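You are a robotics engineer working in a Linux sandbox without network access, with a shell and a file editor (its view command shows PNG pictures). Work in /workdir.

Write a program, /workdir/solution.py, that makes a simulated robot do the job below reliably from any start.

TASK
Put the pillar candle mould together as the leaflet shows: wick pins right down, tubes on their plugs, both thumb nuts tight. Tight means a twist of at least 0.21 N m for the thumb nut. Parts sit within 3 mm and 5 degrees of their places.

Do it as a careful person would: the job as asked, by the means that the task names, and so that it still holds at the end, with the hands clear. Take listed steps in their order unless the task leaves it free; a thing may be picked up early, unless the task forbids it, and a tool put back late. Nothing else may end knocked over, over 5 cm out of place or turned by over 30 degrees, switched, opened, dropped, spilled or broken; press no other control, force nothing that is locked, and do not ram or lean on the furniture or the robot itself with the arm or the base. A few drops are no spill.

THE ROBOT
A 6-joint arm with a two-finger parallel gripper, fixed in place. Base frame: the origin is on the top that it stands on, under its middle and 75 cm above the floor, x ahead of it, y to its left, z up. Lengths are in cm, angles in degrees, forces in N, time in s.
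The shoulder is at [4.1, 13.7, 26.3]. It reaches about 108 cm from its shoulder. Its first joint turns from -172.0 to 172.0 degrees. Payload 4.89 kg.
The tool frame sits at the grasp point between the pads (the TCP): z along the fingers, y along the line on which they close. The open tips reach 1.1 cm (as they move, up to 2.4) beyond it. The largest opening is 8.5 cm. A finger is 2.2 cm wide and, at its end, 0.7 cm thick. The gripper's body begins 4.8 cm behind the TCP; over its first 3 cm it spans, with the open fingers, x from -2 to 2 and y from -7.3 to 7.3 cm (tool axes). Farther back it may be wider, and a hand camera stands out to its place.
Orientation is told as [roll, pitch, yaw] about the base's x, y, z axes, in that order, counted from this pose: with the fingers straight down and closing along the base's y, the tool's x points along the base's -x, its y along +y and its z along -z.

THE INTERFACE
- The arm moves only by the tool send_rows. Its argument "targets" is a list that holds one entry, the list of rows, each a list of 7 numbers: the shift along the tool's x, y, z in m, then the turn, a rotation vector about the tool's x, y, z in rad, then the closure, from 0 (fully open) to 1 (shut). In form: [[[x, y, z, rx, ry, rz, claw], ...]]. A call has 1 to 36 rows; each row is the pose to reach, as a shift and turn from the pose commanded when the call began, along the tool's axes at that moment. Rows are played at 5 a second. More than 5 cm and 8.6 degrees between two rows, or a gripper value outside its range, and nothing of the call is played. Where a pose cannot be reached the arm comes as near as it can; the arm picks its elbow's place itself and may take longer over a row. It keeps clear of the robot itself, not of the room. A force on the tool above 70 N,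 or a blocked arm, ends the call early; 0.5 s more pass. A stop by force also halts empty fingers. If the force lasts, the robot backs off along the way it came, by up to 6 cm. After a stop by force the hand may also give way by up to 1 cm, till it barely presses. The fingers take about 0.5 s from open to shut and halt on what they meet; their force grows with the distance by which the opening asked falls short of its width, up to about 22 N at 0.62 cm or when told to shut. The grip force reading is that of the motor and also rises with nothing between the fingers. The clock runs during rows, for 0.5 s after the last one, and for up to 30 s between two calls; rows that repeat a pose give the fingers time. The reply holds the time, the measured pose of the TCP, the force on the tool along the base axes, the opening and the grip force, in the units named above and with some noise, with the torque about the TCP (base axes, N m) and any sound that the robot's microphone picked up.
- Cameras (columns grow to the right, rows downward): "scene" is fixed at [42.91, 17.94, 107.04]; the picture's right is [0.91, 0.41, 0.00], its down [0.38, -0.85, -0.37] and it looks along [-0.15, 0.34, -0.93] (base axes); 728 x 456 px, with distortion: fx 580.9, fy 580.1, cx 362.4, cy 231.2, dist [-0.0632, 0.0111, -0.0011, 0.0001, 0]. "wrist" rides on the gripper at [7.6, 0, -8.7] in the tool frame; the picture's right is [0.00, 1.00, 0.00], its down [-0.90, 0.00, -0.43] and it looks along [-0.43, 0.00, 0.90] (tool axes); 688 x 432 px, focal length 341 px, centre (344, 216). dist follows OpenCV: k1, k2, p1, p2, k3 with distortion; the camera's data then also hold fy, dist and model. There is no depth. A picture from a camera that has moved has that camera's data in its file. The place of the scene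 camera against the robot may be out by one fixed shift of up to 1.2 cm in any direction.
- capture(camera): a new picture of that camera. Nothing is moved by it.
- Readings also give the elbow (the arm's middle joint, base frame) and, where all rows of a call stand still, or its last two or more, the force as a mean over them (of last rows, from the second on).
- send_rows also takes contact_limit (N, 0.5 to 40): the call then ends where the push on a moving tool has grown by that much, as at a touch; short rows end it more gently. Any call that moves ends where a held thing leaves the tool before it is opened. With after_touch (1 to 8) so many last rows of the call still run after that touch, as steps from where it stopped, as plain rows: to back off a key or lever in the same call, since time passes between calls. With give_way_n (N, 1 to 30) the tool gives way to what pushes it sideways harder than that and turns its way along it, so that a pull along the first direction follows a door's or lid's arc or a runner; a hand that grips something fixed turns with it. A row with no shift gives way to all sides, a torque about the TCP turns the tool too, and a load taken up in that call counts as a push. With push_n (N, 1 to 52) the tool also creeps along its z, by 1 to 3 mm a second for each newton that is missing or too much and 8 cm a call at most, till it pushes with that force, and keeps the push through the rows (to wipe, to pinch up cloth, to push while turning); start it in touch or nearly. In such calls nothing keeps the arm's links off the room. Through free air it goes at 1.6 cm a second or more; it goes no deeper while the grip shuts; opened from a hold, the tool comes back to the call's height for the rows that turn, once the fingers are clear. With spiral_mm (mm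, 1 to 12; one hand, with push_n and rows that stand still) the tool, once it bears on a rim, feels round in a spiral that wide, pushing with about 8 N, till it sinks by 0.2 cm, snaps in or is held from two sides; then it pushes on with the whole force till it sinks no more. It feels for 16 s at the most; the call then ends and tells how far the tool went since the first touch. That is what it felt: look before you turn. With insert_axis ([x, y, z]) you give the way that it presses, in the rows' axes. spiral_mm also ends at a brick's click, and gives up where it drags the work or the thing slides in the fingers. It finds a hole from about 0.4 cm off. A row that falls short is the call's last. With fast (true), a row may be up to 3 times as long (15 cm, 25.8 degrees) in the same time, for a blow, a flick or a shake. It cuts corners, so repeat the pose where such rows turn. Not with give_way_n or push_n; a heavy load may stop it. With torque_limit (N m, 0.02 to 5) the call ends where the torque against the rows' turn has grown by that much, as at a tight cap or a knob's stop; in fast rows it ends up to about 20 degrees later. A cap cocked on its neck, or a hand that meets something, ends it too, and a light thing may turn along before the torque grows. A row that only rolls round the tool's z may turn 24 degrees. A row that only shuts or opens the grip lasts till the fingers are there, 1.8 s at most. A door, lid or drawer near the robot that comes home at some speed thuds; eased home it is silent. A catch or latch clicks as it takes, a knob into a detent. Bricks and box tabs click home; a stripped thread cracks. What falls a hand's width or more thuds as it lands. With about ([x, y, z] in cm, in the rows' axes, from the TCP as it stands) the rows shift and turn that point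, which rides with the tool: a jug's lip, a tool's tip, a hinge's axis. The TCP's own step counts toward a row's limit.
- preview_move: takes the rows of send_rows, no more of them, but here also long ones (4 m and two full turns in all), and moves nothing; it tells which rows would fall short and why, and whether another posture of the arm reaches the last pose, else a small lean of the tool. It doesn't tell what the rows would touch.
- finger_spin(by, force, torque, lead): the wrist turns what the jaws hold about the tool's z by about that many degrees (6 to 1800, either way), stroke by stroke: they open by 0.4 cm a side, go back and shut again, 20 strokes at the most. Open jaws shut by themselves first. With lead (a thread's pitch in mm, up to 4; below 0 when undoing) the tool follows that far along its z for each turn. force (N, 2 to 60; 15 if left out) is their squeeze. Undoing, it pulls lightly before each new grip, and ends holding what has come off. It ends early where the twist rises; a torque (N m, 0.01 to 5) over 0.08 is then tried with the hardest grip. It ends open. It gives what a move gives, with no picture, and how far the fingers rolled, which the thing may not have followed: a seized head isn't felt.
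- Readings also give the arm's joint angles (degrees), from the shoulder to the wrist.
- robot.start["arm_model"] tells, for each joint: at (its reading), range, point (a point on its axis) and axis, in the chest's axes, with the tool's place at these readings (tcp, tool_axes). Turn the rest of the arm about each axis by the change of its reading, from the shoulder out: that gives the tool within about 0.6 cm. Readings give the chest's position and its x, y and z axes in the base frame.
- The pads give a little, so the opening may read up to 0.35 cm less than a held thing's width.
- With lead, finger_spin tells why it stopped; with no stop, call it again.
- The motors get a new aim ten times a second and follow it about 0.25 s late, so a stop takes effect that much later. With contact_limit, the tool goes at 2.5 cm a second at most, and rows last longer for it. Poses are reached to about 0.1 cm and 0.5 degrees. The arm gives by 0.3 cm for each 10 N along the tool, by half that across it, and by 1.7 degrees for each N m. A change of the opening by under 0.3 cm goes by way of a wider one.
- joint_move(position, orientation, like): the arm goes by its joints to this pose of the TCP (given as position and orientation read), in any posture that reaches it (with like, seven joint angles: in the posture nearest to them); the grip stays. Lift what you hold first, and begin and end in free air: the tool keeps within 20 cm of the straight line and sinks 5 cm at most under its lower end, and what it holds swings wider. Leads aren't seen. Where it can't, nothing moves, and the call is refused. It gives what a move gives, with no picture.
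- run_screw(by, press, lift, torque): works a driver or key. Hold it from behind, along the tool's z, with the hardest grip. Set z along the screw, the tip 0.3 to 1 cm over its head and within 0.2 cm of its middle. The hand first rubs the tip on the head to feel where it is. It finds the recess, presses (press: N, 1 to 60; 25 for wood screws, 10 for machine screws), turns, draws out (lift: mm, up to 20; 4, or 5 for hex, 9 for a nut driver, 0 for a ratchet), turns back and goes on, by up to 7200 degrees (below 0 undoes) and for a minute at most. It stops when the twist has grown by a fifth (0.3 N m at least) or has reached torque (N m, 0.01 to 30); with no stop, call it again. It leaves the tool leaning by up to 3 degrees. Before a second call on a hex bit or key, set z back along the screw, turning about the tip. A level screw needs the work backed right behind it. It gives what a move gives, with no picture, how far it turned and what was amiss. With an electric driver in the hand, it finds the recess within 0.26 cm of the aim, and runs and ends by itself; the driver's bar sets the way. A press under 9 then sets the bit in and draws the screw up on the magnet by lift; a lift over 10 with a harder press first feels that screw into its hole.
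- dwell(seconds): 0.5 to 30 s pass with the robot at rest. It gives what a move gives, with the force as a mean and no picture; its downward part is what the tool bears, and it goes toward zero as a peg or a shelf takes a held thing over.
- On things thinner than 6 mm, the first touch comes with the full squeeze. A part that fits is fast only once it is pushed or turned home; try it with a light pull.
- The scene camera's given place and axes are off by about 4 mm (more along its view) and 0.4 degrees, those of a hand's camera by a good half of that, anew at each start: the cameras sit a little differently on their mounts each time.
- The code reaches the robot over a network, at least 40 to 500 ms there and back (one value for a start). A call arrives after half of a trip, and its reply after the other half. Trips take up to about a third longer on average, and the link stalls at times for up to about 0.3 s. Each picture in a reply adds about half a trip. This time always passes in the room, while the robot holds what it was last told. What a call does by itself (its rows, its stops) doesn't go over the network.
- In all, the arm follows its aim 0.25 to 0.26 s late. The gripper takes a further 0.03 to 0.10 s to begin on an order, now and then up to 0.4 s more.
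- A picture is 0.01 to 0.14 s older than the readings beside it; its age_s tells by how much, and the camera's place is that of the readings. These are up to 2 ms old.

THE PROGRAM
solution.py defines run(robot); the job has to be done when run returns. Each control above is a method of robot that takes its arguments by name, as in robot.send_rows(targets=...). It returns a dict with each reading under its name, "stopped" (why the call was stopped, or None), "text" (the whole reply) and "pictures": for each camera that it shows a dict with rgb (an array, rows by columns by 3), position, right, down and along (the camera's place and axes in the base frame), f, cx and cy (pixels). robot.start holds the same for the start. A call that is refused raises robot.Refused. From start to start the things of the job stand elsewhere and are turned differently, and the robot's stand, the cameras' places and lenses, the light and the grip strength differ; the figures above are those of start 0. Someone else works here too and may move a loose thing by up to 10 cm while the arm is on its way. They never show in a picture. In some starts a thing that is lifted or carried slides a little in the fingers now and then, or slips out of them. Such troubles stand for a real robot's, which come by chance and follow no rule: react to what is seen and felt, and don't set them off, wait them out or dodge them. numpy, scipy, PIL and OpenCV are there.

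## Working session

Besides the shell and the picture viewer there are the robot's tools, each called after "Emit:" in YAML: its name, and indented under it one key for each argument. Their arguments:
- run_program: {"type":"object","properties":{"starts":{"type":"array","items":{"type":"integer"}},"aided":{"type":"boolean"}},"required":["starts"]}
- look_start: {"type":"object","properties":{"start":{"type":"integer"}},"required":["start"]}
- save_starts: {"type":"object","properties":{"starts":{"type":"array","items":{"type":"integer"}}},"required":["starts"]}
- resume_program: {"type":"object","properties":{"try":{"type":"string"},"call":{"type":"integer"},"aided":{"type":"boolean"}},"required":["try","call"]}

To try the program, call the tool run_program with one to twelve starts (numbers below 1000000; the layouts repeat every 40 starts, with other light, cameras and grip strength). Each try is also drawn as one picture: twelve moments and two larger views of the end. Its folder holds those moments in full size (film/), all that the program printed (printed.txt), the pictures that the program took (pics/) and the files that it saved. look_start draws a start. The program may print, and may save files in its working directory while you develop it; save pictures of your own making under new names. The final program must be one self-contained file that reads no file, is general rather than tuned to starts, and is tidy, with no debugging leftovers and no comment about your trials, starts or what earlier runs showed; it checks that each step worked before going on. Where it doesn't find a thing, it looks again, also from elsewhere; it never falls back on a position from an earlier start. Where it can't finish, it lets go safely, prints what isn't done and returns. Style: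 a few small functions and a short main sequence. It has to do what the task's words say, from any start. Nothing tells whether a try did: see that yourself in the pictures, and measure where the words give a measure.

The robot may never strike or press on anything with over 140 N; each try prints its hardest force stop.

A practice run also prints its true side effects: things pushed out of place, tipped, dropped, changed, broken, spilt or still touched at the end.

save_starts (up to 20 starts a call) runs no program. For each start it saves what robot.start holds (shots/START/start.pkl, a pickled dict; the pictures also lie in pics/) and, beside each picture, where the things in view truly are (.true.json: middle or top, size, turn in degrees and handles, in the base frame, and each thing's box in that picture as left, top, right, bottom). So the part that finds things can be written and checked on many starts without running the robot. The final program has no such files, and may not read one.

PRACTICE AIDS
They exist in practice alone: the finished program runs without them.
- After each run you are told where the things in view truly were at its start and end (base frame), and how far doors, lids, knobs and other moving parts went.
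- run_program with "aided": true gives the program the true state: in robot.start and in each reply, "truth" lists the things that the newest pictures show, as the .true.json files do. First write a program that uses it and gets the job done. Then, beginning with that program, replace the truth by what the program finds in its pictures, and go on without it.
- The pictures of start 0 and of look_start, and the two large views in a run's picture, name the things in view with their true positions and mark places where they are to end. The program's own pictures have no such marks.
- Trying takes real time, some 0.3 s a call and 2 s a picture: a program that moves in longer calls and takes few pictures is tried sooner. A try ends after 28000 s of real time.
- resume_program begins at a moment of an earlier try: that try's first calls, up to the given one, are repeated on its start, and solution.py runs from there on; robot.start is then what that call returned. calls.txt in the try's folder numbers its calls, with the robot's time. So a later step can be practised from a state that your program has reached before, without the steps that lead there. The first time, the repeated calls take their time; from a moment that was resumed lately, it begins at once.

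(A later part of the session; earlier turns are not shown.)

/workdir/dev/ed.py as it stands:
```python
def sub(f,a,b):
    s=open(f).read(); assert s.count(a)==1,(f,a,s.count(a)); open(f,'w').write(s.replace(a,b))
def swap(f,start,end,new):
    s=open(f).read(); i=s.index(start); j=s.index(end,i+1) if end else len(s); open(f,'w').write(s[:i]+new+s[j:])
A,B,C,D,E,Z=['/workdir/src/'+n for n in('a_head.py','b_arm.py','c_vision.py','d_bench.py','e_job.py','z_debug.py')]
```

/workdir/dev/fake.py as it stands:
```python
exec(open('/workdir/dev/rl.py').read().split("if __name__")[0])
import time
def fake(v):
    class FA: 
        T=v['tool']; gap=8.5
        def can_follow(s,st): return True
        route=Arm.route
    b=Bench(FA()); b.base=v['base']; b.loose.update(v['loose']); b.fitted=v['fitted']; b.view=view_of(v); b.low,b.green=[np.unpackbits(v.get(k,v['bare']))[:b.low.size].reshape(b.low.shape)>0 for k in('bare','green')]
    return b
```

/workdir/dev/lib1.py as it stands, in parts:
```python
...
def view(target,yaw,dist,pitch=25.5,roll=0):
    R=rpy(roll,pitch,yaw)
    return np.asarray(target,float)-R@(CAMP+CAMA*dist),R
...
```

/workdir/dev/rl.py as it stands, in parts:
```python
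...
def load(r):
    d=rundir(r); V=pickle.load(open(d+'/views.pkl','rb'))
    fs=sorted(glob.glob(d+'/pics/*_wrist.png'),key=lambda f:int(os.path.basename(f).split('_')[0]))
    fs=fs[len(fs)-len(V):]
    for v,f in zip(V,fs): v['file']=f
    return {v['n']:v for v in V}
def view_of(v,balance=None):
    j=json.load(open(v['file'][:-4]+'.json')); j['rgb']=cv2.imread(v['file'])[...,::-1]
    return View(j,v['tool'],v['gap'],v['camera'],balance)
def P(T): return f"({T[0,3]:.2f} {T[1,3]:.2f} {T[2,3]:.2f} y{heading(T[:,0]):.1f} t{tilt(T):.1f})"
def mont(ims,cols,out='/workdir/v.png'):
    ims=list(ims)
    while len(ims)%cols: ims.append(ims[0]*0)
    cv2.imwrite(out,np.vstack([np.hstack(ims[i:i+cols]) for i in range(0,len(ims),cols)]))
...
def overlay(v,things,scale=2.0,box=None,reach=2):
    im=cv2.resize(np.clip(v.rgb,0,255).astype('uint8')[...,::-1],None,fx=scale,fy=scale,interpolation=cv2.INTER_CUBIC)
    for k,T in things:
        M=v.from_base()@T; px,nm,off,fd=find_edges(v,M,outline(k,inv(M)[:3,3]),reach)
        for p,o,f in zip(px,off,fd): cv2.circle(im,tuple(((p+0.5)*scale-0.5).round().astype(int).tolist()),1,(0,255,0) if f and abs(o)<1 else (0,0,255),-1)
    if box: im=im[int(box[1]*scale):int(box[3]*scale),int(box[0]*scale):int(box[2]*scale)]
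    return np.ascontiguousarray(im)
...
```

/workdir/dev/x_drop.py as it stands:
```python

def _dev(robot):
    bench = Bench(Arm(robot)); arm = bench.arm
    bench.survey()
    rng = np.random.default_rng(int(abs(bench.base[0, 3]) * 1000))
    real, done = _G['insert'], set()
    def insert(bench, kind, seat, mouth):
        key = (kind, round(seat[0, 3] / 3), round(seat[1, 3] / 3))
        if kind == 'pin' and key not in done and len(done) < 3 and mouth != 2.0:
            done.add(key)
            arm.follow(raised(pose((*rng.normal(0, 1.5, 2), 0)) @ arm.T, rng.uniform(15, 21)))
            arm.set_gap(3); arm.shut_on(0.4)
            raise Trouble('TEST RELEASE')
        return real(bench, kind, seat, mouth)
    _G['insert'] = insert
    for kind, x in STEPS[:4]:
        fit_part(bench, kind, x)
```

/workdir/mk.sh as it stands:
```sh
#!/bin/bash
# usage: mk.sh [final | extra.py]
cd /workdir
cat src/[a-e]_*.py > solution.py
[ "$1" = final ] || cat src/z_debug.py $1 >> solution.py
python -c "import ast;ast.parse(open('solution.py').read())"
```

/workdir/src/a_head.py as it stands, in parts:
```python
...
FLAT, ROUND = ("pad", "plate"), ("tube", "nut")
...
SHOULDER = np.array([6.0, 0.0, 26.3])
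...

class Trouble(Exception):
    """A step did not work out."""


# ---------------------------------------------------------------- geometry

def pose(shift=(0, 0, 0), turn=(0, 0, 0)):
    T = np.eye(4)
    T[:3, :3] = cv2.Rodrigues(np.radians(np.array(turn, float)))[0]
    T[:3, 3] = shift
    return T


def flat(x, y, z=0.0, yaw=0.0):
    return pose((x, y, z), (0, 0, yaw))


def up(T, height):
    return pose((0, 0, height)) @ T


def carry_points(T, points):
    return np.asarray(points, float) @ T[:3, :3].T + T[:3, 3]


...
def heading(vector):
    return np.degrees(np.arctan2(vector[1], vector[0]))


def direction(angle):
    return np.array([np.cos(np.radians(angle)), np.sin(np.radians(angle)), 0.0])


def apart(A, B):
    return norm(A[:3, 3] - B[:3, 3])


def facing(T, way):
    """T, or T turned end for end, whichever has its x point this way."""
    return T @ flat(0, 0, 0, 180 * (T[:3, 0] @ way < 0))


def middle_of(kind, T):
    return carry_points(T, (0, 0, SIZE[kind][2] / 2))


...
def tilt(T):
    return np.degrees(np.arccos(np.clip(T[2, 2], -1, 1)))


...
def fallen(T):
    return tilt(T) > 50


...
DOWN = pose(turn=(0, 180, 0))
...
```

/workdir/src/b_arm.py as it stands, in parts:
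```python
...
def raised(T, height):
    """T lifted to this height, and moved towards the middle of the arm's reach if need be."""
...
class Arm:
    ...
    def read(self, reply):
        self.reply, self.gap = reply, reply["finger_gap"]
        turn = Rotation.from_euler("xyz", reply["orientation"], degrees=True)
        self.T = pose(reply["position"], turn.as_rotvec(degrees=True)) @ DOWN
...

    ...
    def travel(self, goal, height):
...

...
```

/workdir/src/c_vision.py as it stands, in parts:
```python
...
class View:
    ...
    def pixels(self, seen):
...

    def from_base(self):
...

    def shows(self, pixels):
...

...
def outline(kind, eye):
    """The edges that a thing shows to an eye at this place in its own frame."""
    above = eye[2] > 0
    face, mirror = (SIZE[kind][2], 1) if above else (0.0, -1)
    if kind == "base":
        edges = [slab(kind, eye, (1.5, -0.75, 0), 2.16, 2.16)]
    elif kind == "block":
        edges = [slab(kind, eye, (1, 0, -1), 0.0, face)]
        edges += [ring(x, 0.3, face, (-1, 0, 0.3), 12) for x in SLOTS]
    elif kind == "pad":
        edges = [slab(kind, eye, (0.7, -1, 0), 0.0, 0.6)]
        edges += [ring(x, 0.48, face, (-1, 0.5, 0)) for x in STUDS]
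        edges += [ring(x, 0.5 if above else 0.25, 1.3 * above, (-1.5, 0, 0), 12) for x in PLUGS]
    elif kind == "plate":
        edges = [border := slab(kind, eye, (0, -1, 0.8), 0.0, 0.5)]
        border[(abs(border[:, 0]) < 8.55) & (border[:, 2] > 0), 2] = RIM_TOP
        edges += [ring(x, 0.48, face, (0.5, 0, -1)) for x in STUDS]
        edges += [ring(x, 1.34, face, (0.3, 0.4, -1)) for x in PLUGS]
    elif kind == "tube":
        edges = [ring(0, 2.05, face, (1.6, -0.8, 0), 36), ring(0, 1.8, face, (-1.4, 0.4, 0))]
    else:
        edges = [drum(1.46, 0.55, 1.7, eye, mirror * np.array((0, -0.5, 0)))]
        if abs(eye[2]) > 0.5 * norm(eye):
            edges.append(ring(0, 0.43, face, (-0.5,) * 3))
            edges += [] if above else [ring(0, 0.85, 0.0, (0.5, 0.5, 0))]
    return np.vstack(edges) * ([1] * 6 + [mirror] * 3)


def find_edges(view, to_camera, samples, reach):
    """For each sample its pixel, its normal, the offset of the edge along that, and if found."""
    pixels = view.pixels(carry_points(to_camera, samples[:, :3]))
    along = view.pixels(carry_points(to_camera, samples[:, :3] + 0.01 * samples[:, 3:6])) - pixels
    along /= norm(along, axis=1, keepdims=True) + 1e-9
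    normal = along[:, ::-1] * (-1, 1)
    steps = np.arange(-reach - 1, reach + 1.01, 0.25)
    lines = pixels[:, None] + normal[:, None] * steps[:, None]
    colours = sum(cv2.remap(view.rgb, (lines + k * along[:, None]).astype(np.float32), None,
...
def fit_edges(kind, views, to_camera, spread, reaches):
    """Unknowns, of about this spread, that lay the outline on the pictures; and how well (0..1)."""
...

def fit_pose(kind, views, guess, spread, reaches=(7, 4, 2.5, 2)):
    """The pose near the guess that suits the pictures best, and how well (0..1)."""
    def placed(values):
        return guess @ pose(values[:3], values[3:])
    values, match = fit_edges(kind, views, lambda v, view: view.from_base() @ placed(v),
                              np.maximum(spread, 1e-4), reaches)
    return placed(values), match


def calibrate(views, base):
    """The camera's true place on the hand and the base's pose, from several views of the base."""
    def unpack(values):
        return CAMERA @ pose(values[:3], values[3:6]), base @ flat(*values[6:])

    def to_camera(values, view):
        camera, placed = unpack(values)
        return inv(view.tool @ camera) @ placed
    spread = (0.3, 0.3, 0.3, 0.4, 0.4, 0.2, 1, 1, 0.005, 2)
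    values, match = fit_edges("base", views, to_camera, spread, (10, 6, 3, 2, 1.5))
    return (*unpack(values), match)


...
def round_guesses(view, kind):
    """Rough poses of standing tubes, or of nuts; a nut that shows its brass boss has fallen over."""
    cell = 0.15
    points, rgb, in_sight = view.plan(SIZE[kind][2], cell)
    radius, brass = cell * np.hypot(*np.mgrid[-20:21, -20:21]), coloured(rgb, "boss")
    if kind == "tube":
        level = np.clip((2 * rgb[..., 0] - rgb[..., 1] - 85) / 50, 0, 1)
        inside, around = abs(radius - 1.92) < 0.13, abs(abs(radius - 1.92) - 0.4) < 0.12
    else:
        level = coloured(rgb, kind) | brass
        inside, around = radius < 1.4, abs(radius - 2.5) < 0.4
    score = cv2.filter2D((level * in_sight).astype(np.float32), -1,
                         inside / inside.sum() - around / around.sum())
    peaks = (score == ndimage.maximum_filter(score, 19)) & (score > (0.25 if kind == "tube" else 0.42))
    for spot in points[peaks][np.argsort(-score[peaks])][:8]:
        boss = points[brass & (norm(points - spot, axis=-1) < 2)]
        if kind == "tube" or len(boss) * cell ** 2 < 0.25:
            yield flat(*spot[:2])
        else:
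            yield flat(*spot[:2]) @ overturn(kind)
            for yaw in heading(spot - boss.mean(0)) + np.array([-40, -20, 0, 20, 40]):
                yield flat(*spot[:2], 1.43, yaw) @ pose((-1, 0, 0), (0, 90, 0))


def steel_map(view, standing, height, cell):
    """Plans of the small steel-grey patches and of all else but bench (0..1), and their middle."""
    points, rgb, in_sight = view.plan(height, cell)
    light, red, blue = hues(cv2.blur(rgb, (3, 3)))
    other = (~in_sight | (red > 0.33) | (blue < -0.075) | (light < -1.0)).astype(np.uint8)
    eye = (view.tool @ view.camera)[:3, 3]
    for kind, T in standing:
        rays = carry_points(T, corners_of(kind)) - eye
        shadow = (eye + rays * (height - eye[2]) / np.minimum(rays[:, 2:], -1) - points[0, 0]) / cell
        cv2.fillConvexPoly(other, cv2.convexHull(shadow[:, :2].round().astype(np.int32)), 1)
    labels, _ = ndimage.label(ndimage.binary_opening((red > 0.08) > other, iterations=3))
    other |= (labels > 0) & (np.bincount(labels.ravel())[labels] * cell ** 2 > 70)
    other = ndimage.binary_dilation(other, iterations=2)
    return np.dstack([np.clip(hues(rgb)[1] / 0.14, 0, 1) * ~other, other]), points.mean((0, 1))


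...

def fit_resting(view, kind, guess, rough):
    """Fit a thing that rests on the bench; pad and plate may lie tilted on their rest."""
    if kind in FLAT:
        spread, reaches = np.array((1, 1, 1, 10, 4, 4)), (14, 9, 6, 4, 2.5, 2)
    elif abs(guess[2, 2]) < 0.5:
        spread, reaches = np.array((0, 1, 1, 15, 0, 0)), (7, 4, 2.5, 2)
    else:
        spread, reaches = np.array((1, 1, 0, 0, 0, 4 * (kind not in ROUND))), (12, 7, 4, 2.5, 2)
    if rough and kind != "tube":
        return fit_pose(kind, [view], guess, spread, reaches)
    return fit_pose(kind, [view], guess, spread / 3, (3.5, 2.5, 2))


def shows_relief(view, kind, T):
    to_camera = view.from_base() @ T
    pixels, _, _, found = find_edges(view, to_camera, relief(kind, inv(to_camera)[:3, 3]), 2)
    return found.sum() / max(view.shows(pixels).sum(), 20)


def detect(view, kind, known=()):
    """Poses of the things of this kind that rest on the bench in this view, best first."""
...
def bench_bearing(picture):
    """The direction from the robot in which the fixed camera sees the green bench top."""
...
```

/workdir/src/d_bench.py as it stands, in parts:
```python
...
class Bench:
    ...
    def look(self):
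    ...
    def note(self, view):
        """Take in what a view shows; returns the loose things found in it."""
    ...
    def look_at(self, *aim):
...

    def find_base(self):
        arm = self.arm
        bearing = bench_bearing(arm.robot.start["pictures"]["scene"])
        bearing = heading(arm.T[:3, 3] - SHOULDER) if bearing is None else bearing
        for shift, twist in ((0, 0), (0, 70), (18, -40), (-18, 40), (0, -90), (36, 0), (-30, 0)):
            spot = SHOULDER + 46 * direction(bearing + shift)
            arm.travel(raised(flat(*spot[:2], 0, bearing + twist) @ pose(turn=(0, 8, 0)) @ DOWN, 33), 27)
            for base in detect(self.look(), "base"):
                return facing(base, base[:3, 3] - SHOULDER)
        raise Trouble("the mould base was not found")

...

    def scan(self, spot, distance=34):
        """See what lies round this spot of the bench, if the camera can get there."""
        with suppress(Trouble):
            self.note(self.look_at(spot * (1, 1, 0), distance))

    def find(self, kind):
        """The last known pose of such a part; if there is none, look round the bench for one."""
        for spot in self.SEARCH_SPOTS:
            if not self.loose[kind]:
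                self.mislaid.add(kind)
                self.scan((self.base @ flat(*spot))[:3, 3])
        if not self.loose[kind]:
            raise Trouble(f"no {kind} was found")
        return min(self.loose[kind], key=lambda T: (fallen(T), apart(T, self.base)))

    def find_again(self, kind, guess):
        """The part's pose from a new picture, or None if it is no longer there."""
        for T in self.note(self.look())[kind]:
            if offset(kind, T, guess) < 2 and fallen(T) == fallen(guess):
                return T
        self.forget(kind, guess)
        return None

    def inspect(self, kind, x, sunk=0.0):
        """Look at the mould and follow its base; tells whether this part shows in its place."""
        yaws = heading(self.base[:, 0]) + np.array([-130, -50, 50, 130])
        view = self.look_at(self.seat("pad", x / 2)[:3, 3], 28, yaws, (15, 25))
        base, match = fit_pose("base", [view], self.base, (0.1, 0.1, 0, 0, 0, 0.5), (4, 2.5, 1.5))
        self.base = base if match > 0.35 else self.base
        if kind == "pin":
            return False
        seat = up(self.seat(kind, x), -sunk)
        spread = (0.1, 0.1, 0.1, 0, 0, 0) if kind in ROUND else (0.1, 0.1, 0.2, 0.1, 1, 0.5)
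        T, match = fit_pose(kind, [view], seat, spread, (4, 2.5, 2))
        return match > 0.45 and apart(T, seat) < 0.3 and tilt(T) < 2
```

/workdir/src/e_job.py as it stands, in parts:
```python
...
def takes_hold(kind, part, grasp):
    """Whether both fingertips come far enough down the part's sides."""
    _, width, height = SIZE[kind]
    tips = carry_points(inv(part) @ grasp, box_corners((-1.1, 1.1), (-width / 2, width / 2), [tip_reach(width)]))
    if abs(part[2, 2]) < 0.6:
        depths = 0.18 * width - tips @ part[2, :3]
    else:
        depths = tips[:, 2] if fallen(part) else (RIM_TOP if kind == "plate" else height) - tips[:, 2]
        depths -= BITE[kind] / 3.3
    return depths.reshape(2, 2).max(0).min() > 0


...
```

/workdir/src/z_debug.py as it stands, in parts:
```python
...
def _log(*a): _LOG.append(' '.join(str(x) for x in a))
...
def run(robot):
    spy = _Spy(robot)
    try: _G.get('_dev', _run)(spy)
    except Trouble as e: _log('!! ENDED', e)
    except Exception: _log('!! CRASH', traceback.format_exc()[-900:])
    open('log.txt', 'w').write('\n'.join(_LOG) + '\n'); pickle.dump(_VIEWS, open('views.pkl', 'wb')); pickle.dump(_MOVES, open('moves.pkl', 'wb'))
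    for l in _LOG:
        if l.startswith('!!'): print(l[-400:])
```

```bash
cd /workdir && ./lg 025_start17 1 75 170 | grep -v "TRUE \(pad\|pin\|plate\|base\|rest\|block\)\|can_follow\|inhand\|picked" | sed 's/ Tq \[[^]]*\]//; s/\(pad\|pin\|plate\|block\|tube\)([^)]*) *//g' | cut -c1-150; ./lg 024_start1 88 106 170 | grep -v "TRUE \(pad\|pin\|plate\|base\|rest\|block\)\|can_follow\|inhand" | sed 's/ Tq \[[^]]*\]//; s/\(pad\|pin\|plate\|block\|tube\)([^)]*) *//g' | cut -c1-150
```

```text
    TRUE tube [11.7, -74.2, 3.8] y -124.0 t 0 [0.0, 7.5]
    TRUE tube [29.5, -69.9, 3.8] y 129.0 t 0 [0.0, 7.5]
    TRUE tube [51.3, -77.3, 3.8] y 57.0 t 0 [0.0, 7.5]
    TRUE nut [26.4, -67.7, 1.4] y -78.0 t 90 [-0.6, 3.3]
    TRUE nut [3.1, -55.7, 1.4] y 81.0 t 90 [-0.6, 3.3]
   saw 
  #3 follow<travel<aim_at 114.6 [33.12, -14.8, 23.24] [0.2, 15.0, -119.9] F [1.0, 0.2, -0.7] gap 8.55 mF[-0.06, 0.12, 0.0]
   saw 
  #6 follow<travel<aim_at 121.0 [28.69, -80.79, 23.17] [-0.3, 15.0, -139.7] F [0.3, -0.2, -1.0] gap 8.55 mF[0.03, -0.11, 0.43]
   saw pin(29.73 -83.66 0.60 
  #9 follow<travel<aim_at 125.3 [33.65, -48.82, 22.94] [0.1, 14.9, -140.1] F [0.0, -0.9, 0.3] gap 8.55 mF[0.12, 0.19, -0.22]
   saw nut(27.29 -67.54 1.43 y-169.0 t90.0)
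  #12 follow<travel<aim_at 128.8 [24.26, -69.8, 14.65] [0.2, 24.9, -140.0] F [-0.3, 1.0, -0.5] gap 8.55 mF[-0.31, -0.23, -0.37]
   saw nut(27.29 -67.44 1.43 y-170.3 t90.0) pin(29.72 -83.68 0.60
   grasp nut (27.29 -67.44 1.43 y-170.3 t90.0) held [-0.16  0.   -2.86][ 0. 38.  0.] room 3.5 clear -0.24
  #15 follow<pick<fetch 133.4 [25.06, -67.3, 5.09] [23.5, 50.0, -148.1] F [0.4, 0.1, 0.6] gap 4.16 mF[0.26, -0.41, -0.65]
    TRUE tube [30.4, -70.0, 3.8] y 128.0 t 0 [0.0, 7.5]
  #16 feel<pick<fetch 135.2 [24.75, -67.7, 3.32] [23.3, 49.5, -148.2] F [0.0, -0.2, -0.8] gap 4.16
  #17 settle<pick<fetch 136.1 [24.96, -67.68, 2.94] [23.3, 49.5, -148.2] F [0.4, -0.8, -0.5] gap 4.16
  #18 settle<pick<fetch 137.1 [24.93, -67.55, 2.97] [23.3, 49.5, -148.2] F [-1.1, 0.0, -0.1] gap 4.16
  #19 shut_on<pick<fetch 139.0 [24.9, -67.46, 3.02] [23.4, 49.4, -148.2] F [-0.1, 0.0, 0.0] gap 2.98 mF[0.12, -0.06, -0.07]
    TRUE nut [26.4, -67.5, 1.4] y -76.0 t 90 [-0.5, 3.4]
  #20 follow<pick<fetch 140.4 [25.02, -67.6, 5.93] [23.4, 49.5, -147.6] F [0.3, 0.1, -1.7] gap 2.98 mF[0.4, 0.16, 0.09]
    TRUE nut [26.6, -67.7, 4.4] y -76.0 t 90 [2.4, 6.3]
  #23 follow<lay_down<fetch 147.7 [7.4, -64.15, 3.89] [0.3, -38.3, -150.3] F [0.0, -0.3, 0.6] gap 2.74 mF[-0.09, -0.16, 0.06]
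    TRUE nut [6.5, -64.7, 1.2] y -7.0 t 47 [-0.8, 3.2]
* SLID nut [-1.25  0.06 -0.6 ] t47 #23 follow
  #24 feel<lay_down<fetch 148.7 [7.41, -64.14, 3.9] [0.2, -38.2, -150.3] F [0.3, -0.2, 0.3] gap 2.74 stopped in row 2: TOUCH
    TRUE nut [6.5, -64.7, 1.2] y -8.0 t 47 [-0.8, 3.3]
  #25 set_gap<let_go<lay_down 150.2 [7.4, -64.14, 3.9] [0.2, -38.2, -150.3] F [0.9, -0.2, 0.4] gap 4.18 mF[-0.12, -0.02, -0.18]
    TRUE nut [6.5, -64.6, 1.2] y -6.0 t 47 [-0.8, 3.2]
  #26 follow<let_go<lay_down 152.2 [7.32, -64.13, 16.96] [0.2, -38.2, -150.3] F [-0.4, -0.1, -0.5] gap 4.18 mF[-0.05, 0.15, -0.04]
  #28 follow<travel<aim_at 158.0 [5.98, -64.65, 19.17] [-0.2, 15.1, -80.2] F [0.5, -0.5, 0.0] gap 8.51 mF[0.0, 0.28, 0.08]
   saw nut(4.01 -55.72 1.43 y172.6 t90.0)
* laid nut #29
  #31 follow<travel<aim_at 160.2 [3.71, -58.59, 14.43] [0.3, 24.9, -79.6] F [-0.4, 0.3, -0.6] gap 8.51 mF[-0.16, -0.23, -0.72]
   saw nut(3.96 -55.76 1.43 y173.0 t90.0)
   grasp nut (3.96 -55.76 1.43 y173.0 t90.0) held [ 1.03  0.   -1.2 ][  -0. -111.   -0.] room 3.0 clear 1.53
  #34 follow<pick<fetch 165.5 [3.29, -55.54, 5.28] [0.1, 21.3, -9.1] F [0.4, 0.3, -0.2] gap 4.18 mF[0.05, -0.28, -0.57]
  #35 feel<pick<fetch 167.5 [3.53, -55.81, 3.03] [0.0, 20.9, -9.2] F [-0.7, -0.7, 0.4] gap 4.18
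  #36 settle<pick<fetch 168.5 [3.41, -55.65, 3.03] [0.0, 20.9, -9.2] F [0.1, -0.8, 0.4] gap 4.18
  #37 shut_on<pick<fetch 170.2 [3.42, -55.65, 3.03] [0.0, 20.9, -9.2] F [0.7, 0.4, 0.2] gap 2.77 mF[0.06, 0.24, 0.32]
    TRUE nut [3.1, -55.6, 1.4] y 81.0 t 90 [-0.6, 3.3]
  #38 follow<pick<fetch 171.6 [3.43, -55.6, 5.92] [0.0, 20.9, -9.2] F [0.5, -0.6, 0.1] gap 2.77 mF[-0.24, 0.18, -0.02]
    TRUE nut [3.1, -55.5, 4.3] y 81.0 t 90 [2.3, 6.2]
  #41 follow<lay_down<fetch 178.7 [10.71, -60.34, 4.48] [-0.3, 21.0, 30.3] F [0.1, -0.4, -0.1] gap 2.77 mF[-0.04, -0.18, -0.32]
    TRUE nut [10.4, -60.5, 2.8] y 120.0 t 90 [0.9, 4.8]
  #42 feel<lay_down<fetch 180.2 [10.44, -60.24, 3.44] [0.2, 20.9, 30.0] F [-0.4, 0.1, -1.2] gap 2.77
    TRUE nut [10.2, -60.4, 1.8] y 120.0 t 90 [-0.2, 3.8]
  #43 lower_to<lay_down<fetch 182.6 [10.44, -60.25, 3.03] [0.2, 20.9, 30.0] F [-1.0, 0.2, 2.6] gap 2.77 mF[-0.09, 0.24, 1.0]
    TRUE nut [10.2, -60.4, 1.4] y 120.0 t 90 [-0.6, 3.3]
  #44 lower_to<lay_down<fetch 183.8 [10.45, -60.25, 3.03] [0.2, 20.9, 30.0] F [-1.0, 0.3, 3.4] gap 2.77 mF[0.12, 0.33, 2.16]
* left -0.07
  #45 set_gap<let_go<lay_down 185.3 [10.44, -60.25, 2.93] [0.2, 20.9, 30.0] F [0.0, -0.3, -0.4] gap 4.19 mF[0.03, 0.24, 0.43]
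  #46 follow<let_go<lay_down 187.5 [10.41, -60.32, 16.97] [0.2, 20.9, 30.0] F [-0.1, -0.5, -0.4] gap 4.19 mF[0.06, 0.25, 0.3]
  #48 follow<travel<aim_at 190.1 [9.98, -60.57, 19.22] [0.1, 15.1, 40.0] F [0.5, 0.4, -0.7] gap 8.52 mF[-0.14, 0.0, 0.15]
   saw nut(10.94 -59.99 1.43 y29.2 t90.0) pin(29.79 -83.76 0.60 
* laid nut #49
  #51 follow<travel<aim_at 192.3 [12.33, -58.41, 14.42] [-0.4, 24.9, 39.7] F [-0.3, -0.2, 0.2] gap 8.52 mF[-0.1, 0.21, 0.19]
   saw nut(10.90 -59.99 1.43 y-151.0 t90.0)
   grasp nut (10.90 -59.99 1.43 y-151.0 t90.0) held [ 0.75  0.   -2.39][  0. -45.   0.] room 2.8 clear 1.36
  #54 follow<pick<fetch 197.8 [9.15, -61.18, 5.08] [0.3, -45.0, 29.5] F [-0.8, 0.3, -0.7] gap 4.23 mF[-0.28, -0.19, -0.17]
  #55 feel<pick<fetch 199.7 [8.91, -61.1, 2.64] [0.3, -45.0, 29.1] F [-0.1, -0.4, -0.2] gap 4.23
  #56 settle<pick<fetch 200.7 [9.01, -61.06, 2.64] [0.3, -45.0, 29.1] F [0.6, -0.5, 0.2] gap 4.23
  #57 settle<pick<fetch 201.7 [8.92, -61.1, 2.54] [0.3, -45.0, 29.1] F [-0.4, 0.3, 0.0] gap 4.23
  #58 settle<pick<fetch 202.7 [8.99, -61.08, 2.64] [0.3, -45.0, 29.1] F [0.6, -0.6, 0.4] gap 4.23
  #59 settle<pick<fetch 203.6 [8.99, -61.08, 2.64] [0.3, -45.0, 29.1] F [-0.6, -0.3, -0.3] gap 4.23
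  #60 shut_on<pick<fetch 205.7 [9.02, -61.1, 2.56] [0.3, -45.0, 29.1] F [0.2, 0.3, 0.2] gap 2.75 mF[0.31, -0.19, -0.11]
    TRUE nut [10.2, -60.4, 1.4] y 119.0 t 90 [-0.6, 3.4]
  #61 follow<pick<fetch 207.0 [8.81, -61.03, 5.66] [-0.4, -45.0, 30.0] F [-0.3, 0.4, -0.3] gap 2.75 mF[0.24, 0.13, -0.25]
    TRUE nut [10.0, -60.4, 4.5] y 120.0 t 90 [2.5, 6.5]
  #64 follow<lay_down<fetch 214.0 [7.08, -59.56, 3.64] [0.0, 44.8, 29.9] F [-0.3, 0.5, -0.4] gap 2.75 mF[0.07, -0.09, -0.49]
    TRUE nut [6.1, -60.1, 2.2] y 53.0 t 0 [1.4, 3.1]
  #65 feel<lay_down<fetch 215.6 [6.94, -59.35, 2.49] [0.2, 45.3, 30.1] F [0.8, 0.6, -0.8] gap 2.75
    TRUE nut [5.9, -59.9, 1.1] y 53.0 t 0 [0.2, 1.9]
  #66 lower_to<lay_down<fetch 217.7 [6.94, -59.35, 2.48] [0.1, 45.4, 30.0] F [-1.0, 0.5, 2.8] gap 2.75 mF[-0.08, 0.37, 2.09]
* left 0.30
  #67 set_gap<let_go<lay_down 219.3 [6.94, -59.36, 2.35] [0.1, 45.4, 30.0] F [-0.3, -0.5, 1.3] gap 4.15 mF[0.06, 0.14, 0.56]
    TRUE nut [6.0, -59.9, 0.9] y 53.0 t 0 [0.0, 1.7]
  #68 follow<let_go<lay_down 221.5 [6.91, -59.31, 17.18] [0.1, 45.4, 30.0] F [1.1, -0.8, -0.5] gap 4.15 mF[0.3, -0.12, 0.39]
  #70 follow<travel<aim_at 225.0 [5.7, -60.21, 19.1] [0.1, 14.7, 40.3] F [-0.7, -0.2, 0.8] gap 8.53 mF[0.0, 0.21, -0.12]
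   saw nut(5.92 -59.89 0.00 y-0.0 t0.0)
* laid nut #71
   grasp nut (5.92 -59.89 0.00 y-0.0 t0.0) held [ 0.13  0.   -2.68][ 0. -7.  0.] room 2.1 clear 1.36
  #73 follow<locate<fetch 228.8 [6.14, -59.91, 10.26] [0.0, 7.2, 14.8] F [-0.3, 0.0, 0.0] gap 8.53 mF[0.19, 0.29, -0.43]
   saw nut(5.92 -59.93 0.00 y-0.0 t0.0)
   grasp nut (21.25 30.44 1.43 y150.8 t90.0) held [ 0.75  0.   -2.39][  0. -45.   0.] room 4.5 clear 1.36
  #89 follow<pick<fetch 265.8 [23.31, 29.43, 5.04] [0.0, -44.9, 151.0] F [0.1, 0.0, 0.0] gap 4.24 mF[0.26, 0.08, -0.4]
  #90 feel<pick<fetch 267.9 [23.03, 29.31, 2.58] [0.0, -44.9, 151.0] F [0.7, 0.7, -0.1] gap 4.24
  #91 settle<pick<fetch 268.9 [23.18, 29.28, 2.58] [0.0, -44.9, 151.1] F [-0.8, -1.2, -1.1] gap 4.24
  #92 shut_on<pick<fetch 271.0 [23.19, 29.27, 2.58] [0.0, -44.9, 151.0] F [0.0, -0.2, -0.2] gap 2.75 mF[0.1, 0.02, 0.19]
    TRUE nut [22.0, 30.0, 1.4] y -119.0 t 90 [-0.6, 3.4]
  #93 follow<pick<fetch 272.4 [23.28, 29.49, 5.61] [0.0, -44.9, 150.5] F [0.2, 1.3, 1.0] gap 2.75 mF[-0.13, -0.08, -0.32]
    TRUE nut [22.0, 30.2, 4.4] y -120.0 t 90 [2.4, 6.4]
* picked nut [ 0.79  0.   -2.41][  0.  -45.1   0. ] #94
  #96 follow<lay_down<fetch 279.5 [24.9, 25.39, 3.99] [-0.1, 44.7, 149.9] F [0.6, 0.0, -0.4] gap 2.75 mF[0.07, 0.09, -0.43]
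    TRUE nut [25.9, 24.8, 2.5] y -97.0 t 1 [1.7, 3.4]
  #97 feel<lay_down<fetch 281.3 [25.02, 25.58, 2.44] [0.0, 45.4, 150.0] F [-0.5, 0.2, 0.2] gap 2.75 stopped in row 5: TOUCH
    TRUE nut [26.1, 25.0, 1.0] y -97.0 t 0 [0.2, 1.9]
  #98 set_gap<let_go<lay_down 283.0 [25.02, 25.58, 2.44] [0.0, 45.4, 150.0] F [-0.1, -0.4, -0.8] gap 4.19 mF[0.1, -0.18, 0.31]
    TRUE nut [26.2, 25.0, 0.9] y -97.0 t 0 [0.0, 1.7]
  #99 follow<let_go<lay_down 285.2 [24.96, 25.56, 17.0] [0.0, 45.4, 150.0] F [-0.4, 0.4, 0.3] gap 4.19 mF[-0.27, 0.06, -0.01]
  #101 follow<travel<aim_at 288.9 [26.32, 24.78, 19.21] [-0.1, 15.1, 140.0] F [-0.1, 0.1, 0.0] gap 8.53 mF[0.0, -0.04, -0.09]
   saw nut(26.17 24.98 0.00 y-0.0 t0.0)
* laid nut #102
   grasp nut (26.17 24.98 0.00 y-0.0 t0.0) held [ 0.    0.   -2.69][ 0. -0.  0.] room 5.7 clear 1.45
  #104 follow<locate<fetch 292.1 [26.12, 25.11, 10.18] [0.2, 0.1, 135.1] F [0.2, 0.7, 0.1] gap 8.53 mF[0.32, 0.2, -0.23]
   saw nut(26.18 24.95 0.00 y-0.0 t0.0)
```

```bash
cd /workdir && cat > /tmp/e.py <<'EOF'
exec(open('dev/ed.py').read())
swap(C,'''        boss = points[brass &''','def steel_map(','''        if kind == "tube":
            yield flat(*spot[:2])
        else:
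            yield from nut_guesses(spot, points[brass & (norm(points - spot, axis=-1) < 2)])


def nut_guesses(spot, brass):
    """The ways a nut may rest here: leaning, upright, or, where its brass boss shows, fallen over."""
    rests = [(1.2, 47, yaw) for yaw in range(0, 360, 45)]
    if len(brass) < 12:
        rests += [(0.85, 0, 0)]
    else:
        rests += [(0.85, 180, 0)]
        rests += [(1.43, 90, heading(spot - brass.mean(0)) + yaw) for yaw in range(-40, 41, 20)]
    return [flat(*spot[:2], z, yaw) @ pose(turn=(0, lean, 0)) @ flat(0, 0, -0.85) for z, lean, yaw in rests]


''')
sub(C,'''    """Rough poses of standing tubes, or of nuts; a nut that shows its brass boss has fallen over."""
''','')
swap(C,'def fit_pose(','def calibrate(','''def fit_pose(kind, view, guess, spread, reaches, axes=None):
    """The pose near the guess that suits the picture best, and how well (0..1).

    The spread counts along and about the given axes, or else the thing's own."""
    axes = guess if axes is None else axes
    inner, to_camera = inv(axes) @ guess, view.from_base()

    def placed(values):
        return axes @ pose(values[:3], values[3:]) @ inner
    values, match = fit_edges(kind, [view], lambda v, _: to_camera @ placed(v), np.maximum(spread, 1e-4), reaches)
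    return placed(values), match


''')
swap(C,'def fit_resting(','def shows_relief(','''def fit_resting(view, kind, guess, rough):
    """Fit a thing that rests on the bench; pad and plate may lie tilted on their rest."""
    if kind in FLAT:
        axes, spread, reaches = guess, (1, 1, 1, 10, 4, 4), (14, 9, 6, 4, 2.5, 2)
    else:
        axes, reaches = flat(*middle_of(kind, guess)), (12, 7, 4, 2.5, 2)
        spread = (1, 1, 0, 0, 0, 15 * norm(guess[:2, 2]) if kind in ROUND else 4)
    if not rough or kind == "tube":
        spread, reaches = np.divide(spread, 3), (3.5, 2.5, 2)
    return fit_pose(kind, view, guess, spread, reaches, axes)


''')
for f in (C,D):
    s=open(f).read().replace('fit_pose(kind, [view],','fit_pose(kind, view,').replace('fit_pose("base", [view],','fit_pose("base", view,'); open(f,'w').write(s)
EOF
python /tmp/e.py; cat > dev/t7.py <<'EOF'
exec(open('/workdir/dev/fake.py').read())
ims=[]; from collections import Counter; c=Counter()
for r in sys.argv[1:]:
    V=load(r)
    for n,x in V.items():
        if n>150 and r=='025_start17' or x['by']=='see_in_hand' or n<15 and r[:3]!='025': continue
        w=view_of(x); t0=time.time(); D=detect(w,'nut'); c['time']+=time.time()-t0; c['views']+=1
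        for T in D:
            if not any(t['name']=='nut' and norm(middle_of('nut',T)-t['centre'])<2.5 for t in x['truth']):
                print('FALSE',r,n,P(T),round(fit_resting(w,'nut',T,False)[1],2)); p=w.pixels(carry_points(w.from_base(),middle_of('nut',T))); p=np.clip(p,40,(647,391))
                ims.append(overlay(w,[('nut',T)],2,[int(p[0])-40,int(p[1])-40,int(p[0])+40,int(p[1])+40]))
        for t in x['truth']:
            if t['name']=='nut' and t['centre'][2]<2:
                p=w.pixels(carry_points(w.from_base(),t['centre'])); d=norm(carry_points(w.from_base(),t['centre']))
                if not w.shows(p): continue
                m=[T for T in D if norm(middle_of('nut',T)-t['centre'])<2.5]
                good=bool(m) and abs(tilt(m[0])-t['tilt'])<10
                c[(round(t['tilt']/45)*45,'ok' if good else 'wrong' if m else 'miss')]+=1
                if 20<t['tilt']<60 or m and not good:
                    print(r,n,'d%.0f'%d,t['yaw'],t['tilt'],[(middle_of('nut',T)-t['centre'],round(tilt(T)),round(heading(T[:,2])),round(fit_resting(w,'nut',T,False)[1],2)) for T in m])
                    p=np.clip(p,40,(647,391)); ims.append(overlay(w,[('nut',T) for T in m],2,[int(p[0])-40,int(p[1])-40,int(p[0])+40,int(p[1])+40]))
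print(c)
if ims: mont(ims[:28],7)
EOF
python dev/t7.py 025_start17 024_start1 021_start0 021_start3 021_start34 021_start24 021_start11| sed 's/np.float64//; s/array//'
```

```text
025_start17 29 d29 -6.0 47 [(([ 0.,  0., -0.]), 47, -153, (0.97))]
025_start17 32 d27 -6.0 47 [(([-0.01, -0.  , -0.  ]), 47, -153, (0.95))]
025_start17 49 d29 -6.0 47 [(([-0.03,  0.  , -0.  ]), 47, -155, (0.97))]
025_start17 52 d25 -6.0 47 [(([-0.04, -0.05, -0.  ]), 47, -155, (0.92))]
025_start17 71 d29 -6.0 47 [(([-0.07, -0.  , -0.  ]), 47, -157, (0.98))]
025_start17 74 d20 -6.0 47 [(([-0.07, -0.01,  0.  ]), 47, -153, (0.85))]
025_start17 101 d42 -6.0 47 [(([-0.03,  0.05, -0.  ]), 47, -158, (0.9))]
FALSE 025_start17 107 (34.88 -68.06 0.62 y-2.0 t47.0) 0.77
FALSE 025_start17 107 (35.35 -70.36 0.62 y24.2 t47.0) 0.65
025_start17 107 d34 -6.0 47 [(([ 0.02,  0.04, -0.  ]), 47, -152, (0.98))]
025_start17 110 d20 -6.0 47 [(([ 0.01, -0.06,  0.  ]), 47, -167, (0.8))]
025_start17 116 d42 -6.0 47 [(([-0.05,  0.02, -0.  ]), 47, -159, (0.93))]
025_start17 122 d35 -6.0 47 [(([ 0.01, -0.04, -0.  ]), 47, -163, (1.0))]
025_start17 125 d20 -6.0 47 [(([-0.01, -0.07,  0.  ]), 47, -164, (0.78))]
025_start17 131 d42 -6.0 47 [(([-0.01,  0.01, -0.  ]), 47, -159, (0.83))]
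025_start17 137 d35 -6.0 47 [(([ 0.03, -0.01, -0.  ]), 47, -162, (1.0))]
025_start17 143 d40 -6.0 47 [(([-0.04, -0.07, -0.  ]), 47, -152, (0.88))]
FALSE 021_start0 162 (51.99 66.37 0.62 y28.1 t47.0) 0.86
FALSE 021_start3 306 (10.51 -15.96 0.62 y-145.1 t47.0) 0.63
FALSE 021_start3 337 (11.07 -16.26 0.62 y-172.7 t47.0) 0.61
Counter({'views': 185, (0, 'ok'): 126, 'time': 29.88413166999817, (45, 'ok'): 15, (90, 'ok'): 13, (90, 'miss'): 3, (0, 'miss'): 3, (180, 'ok'): 2})
```

View /workdir/v.png

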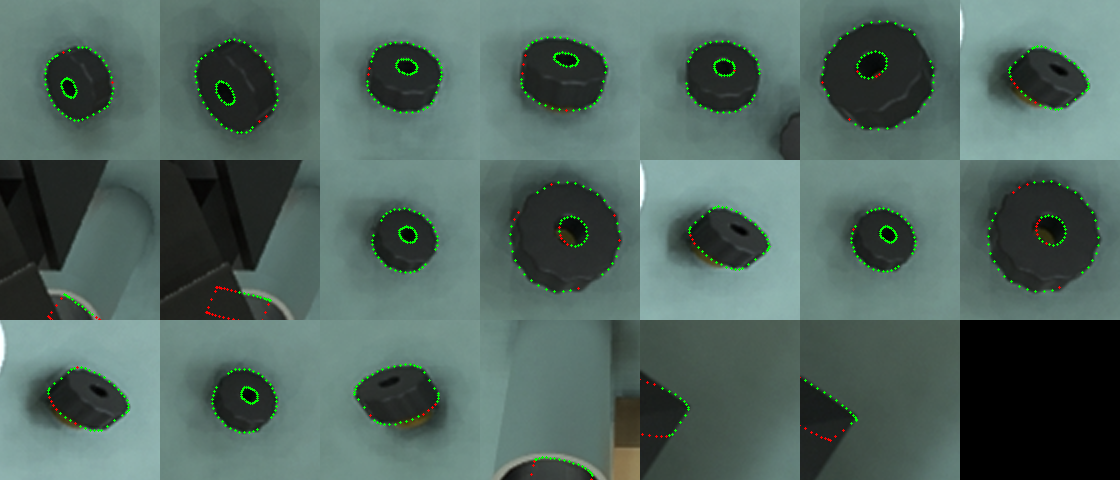

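```bash
cd /workdir && cat > /tmp/e.py <<'EOF'
exec(open('dev/ed.py').read())
sub(C,'''        else:
            yield from nut_guesses(spot, points[brass & (norm(points - spot, axis=-1) < 2)])
''','''        elif in_sight[near := norm(points - spot, axis=-1) < 2].all():
            yield from nut_guesses(spot, points[brass & near])
''')
sub(A,'return tilt(T) > 50','return tilt(T) > 40')
sub(E,'depths = tips[:, 2] if fallen(part) else','depths = tips[:, 2] if part[2, 2] < 0 else')
sub(A,'''class Trouble(Exception):
    """A step did not work out."""
''','''class Trouble(Exception):
    """A step did not work out; it may be tried again."""


class Failure(Exception):
    """The job cannot be finished."""
''')
swap(D,'    def find(self, kind):','    def find_again(','''    def find(self, kind):
        """The last known pose of such a part; if there is none, look round the bench for one."""
        for distance, spot in product((34, 42, 27), self.SEARCH_SPOTS):
            if not self.loose[kind]:
                self.mislaid.add(kind)
                self.scan((self.base @ flat(*spot))[:3, 3], distance)
        if not self.loose[kind]:
            raise Failure(f"no {kind} was found")
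        return min(self.loose[kind], key=lambda T: (fallen(T), apart(T, self.base)))

''')
swap(D,'    def find_base(self):','    def scan(','''    def base_sightings(self):
        """Look over the bench from one place after another; yields what looks like the mould base."""
        arm = self.arm
        bearing = bench_bearing(arm.robot.start["pictures"]["scene"])
        bearing = heading(arm.T[:3, 3] - SHOULDER) if bearing is None else bearing
        for shift, twist in ((0, 0), (0, 70), (18, -40), (-18, 40), (0, -90), (36, 0), (-30, 0)):
            spot = SHOULDER + 46 * direction(bearing + shift)
            with suppress(Trouble):
                arm.travel(raised(flat(*spot[:2], 0, bearing + twist) @ pose(turn=(0, 8, 0)) @ DOWN, 33), 27)
            for base in detect(self.look(), "base")[:1]:
                yield facing(base, base[:3, 3] - SHOULDER)

    def calibrate_on(self, base):
        """Calibrate the hand camera on the base; False if the pictures do not agree with it."""
        self.base, views = base, [self.view]
        self.note(self.view)
        for yaw, distance, pitch in ((-72, 36, 22), (-108, 23, 3), (72, 23, 3), (108, 36, 22)):
            with suppress(Trouble):
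                views.append(self.look_at(middle_of("base", up(base, 1)), distance,
                                          [heading(base[:, 0]) + yaw], [pitch]))
        camera, self.base, match = calibrate(views, base)
        if match < 0.6 or len(views) < 3:
            return False
        for view in views:
            self.arm.camera = view.camera = camera
            self.note(view)
        return True

    def survey(self):
        """Find the base and see what stands on either side of it."""
        if not any(self.calibrate_on(base) for base in self.base_sightings()):
            raise Failure("the mould base was not found")
        for spot in self.SEARCH_SPOTS[1::-1]:
            self.scan((self.base @ flat(*spot))[:3, 3], 40)

''')
sub(Z,'except Trouble as e: _log(\'!! ENDED\', e)','except (Trouble, Failure) as e: _log(\'!! ENDED\', e)')
EOF
python /tmp/e.py; ./mk.sh dev/x_drop.py
```

```text
(no output)
```

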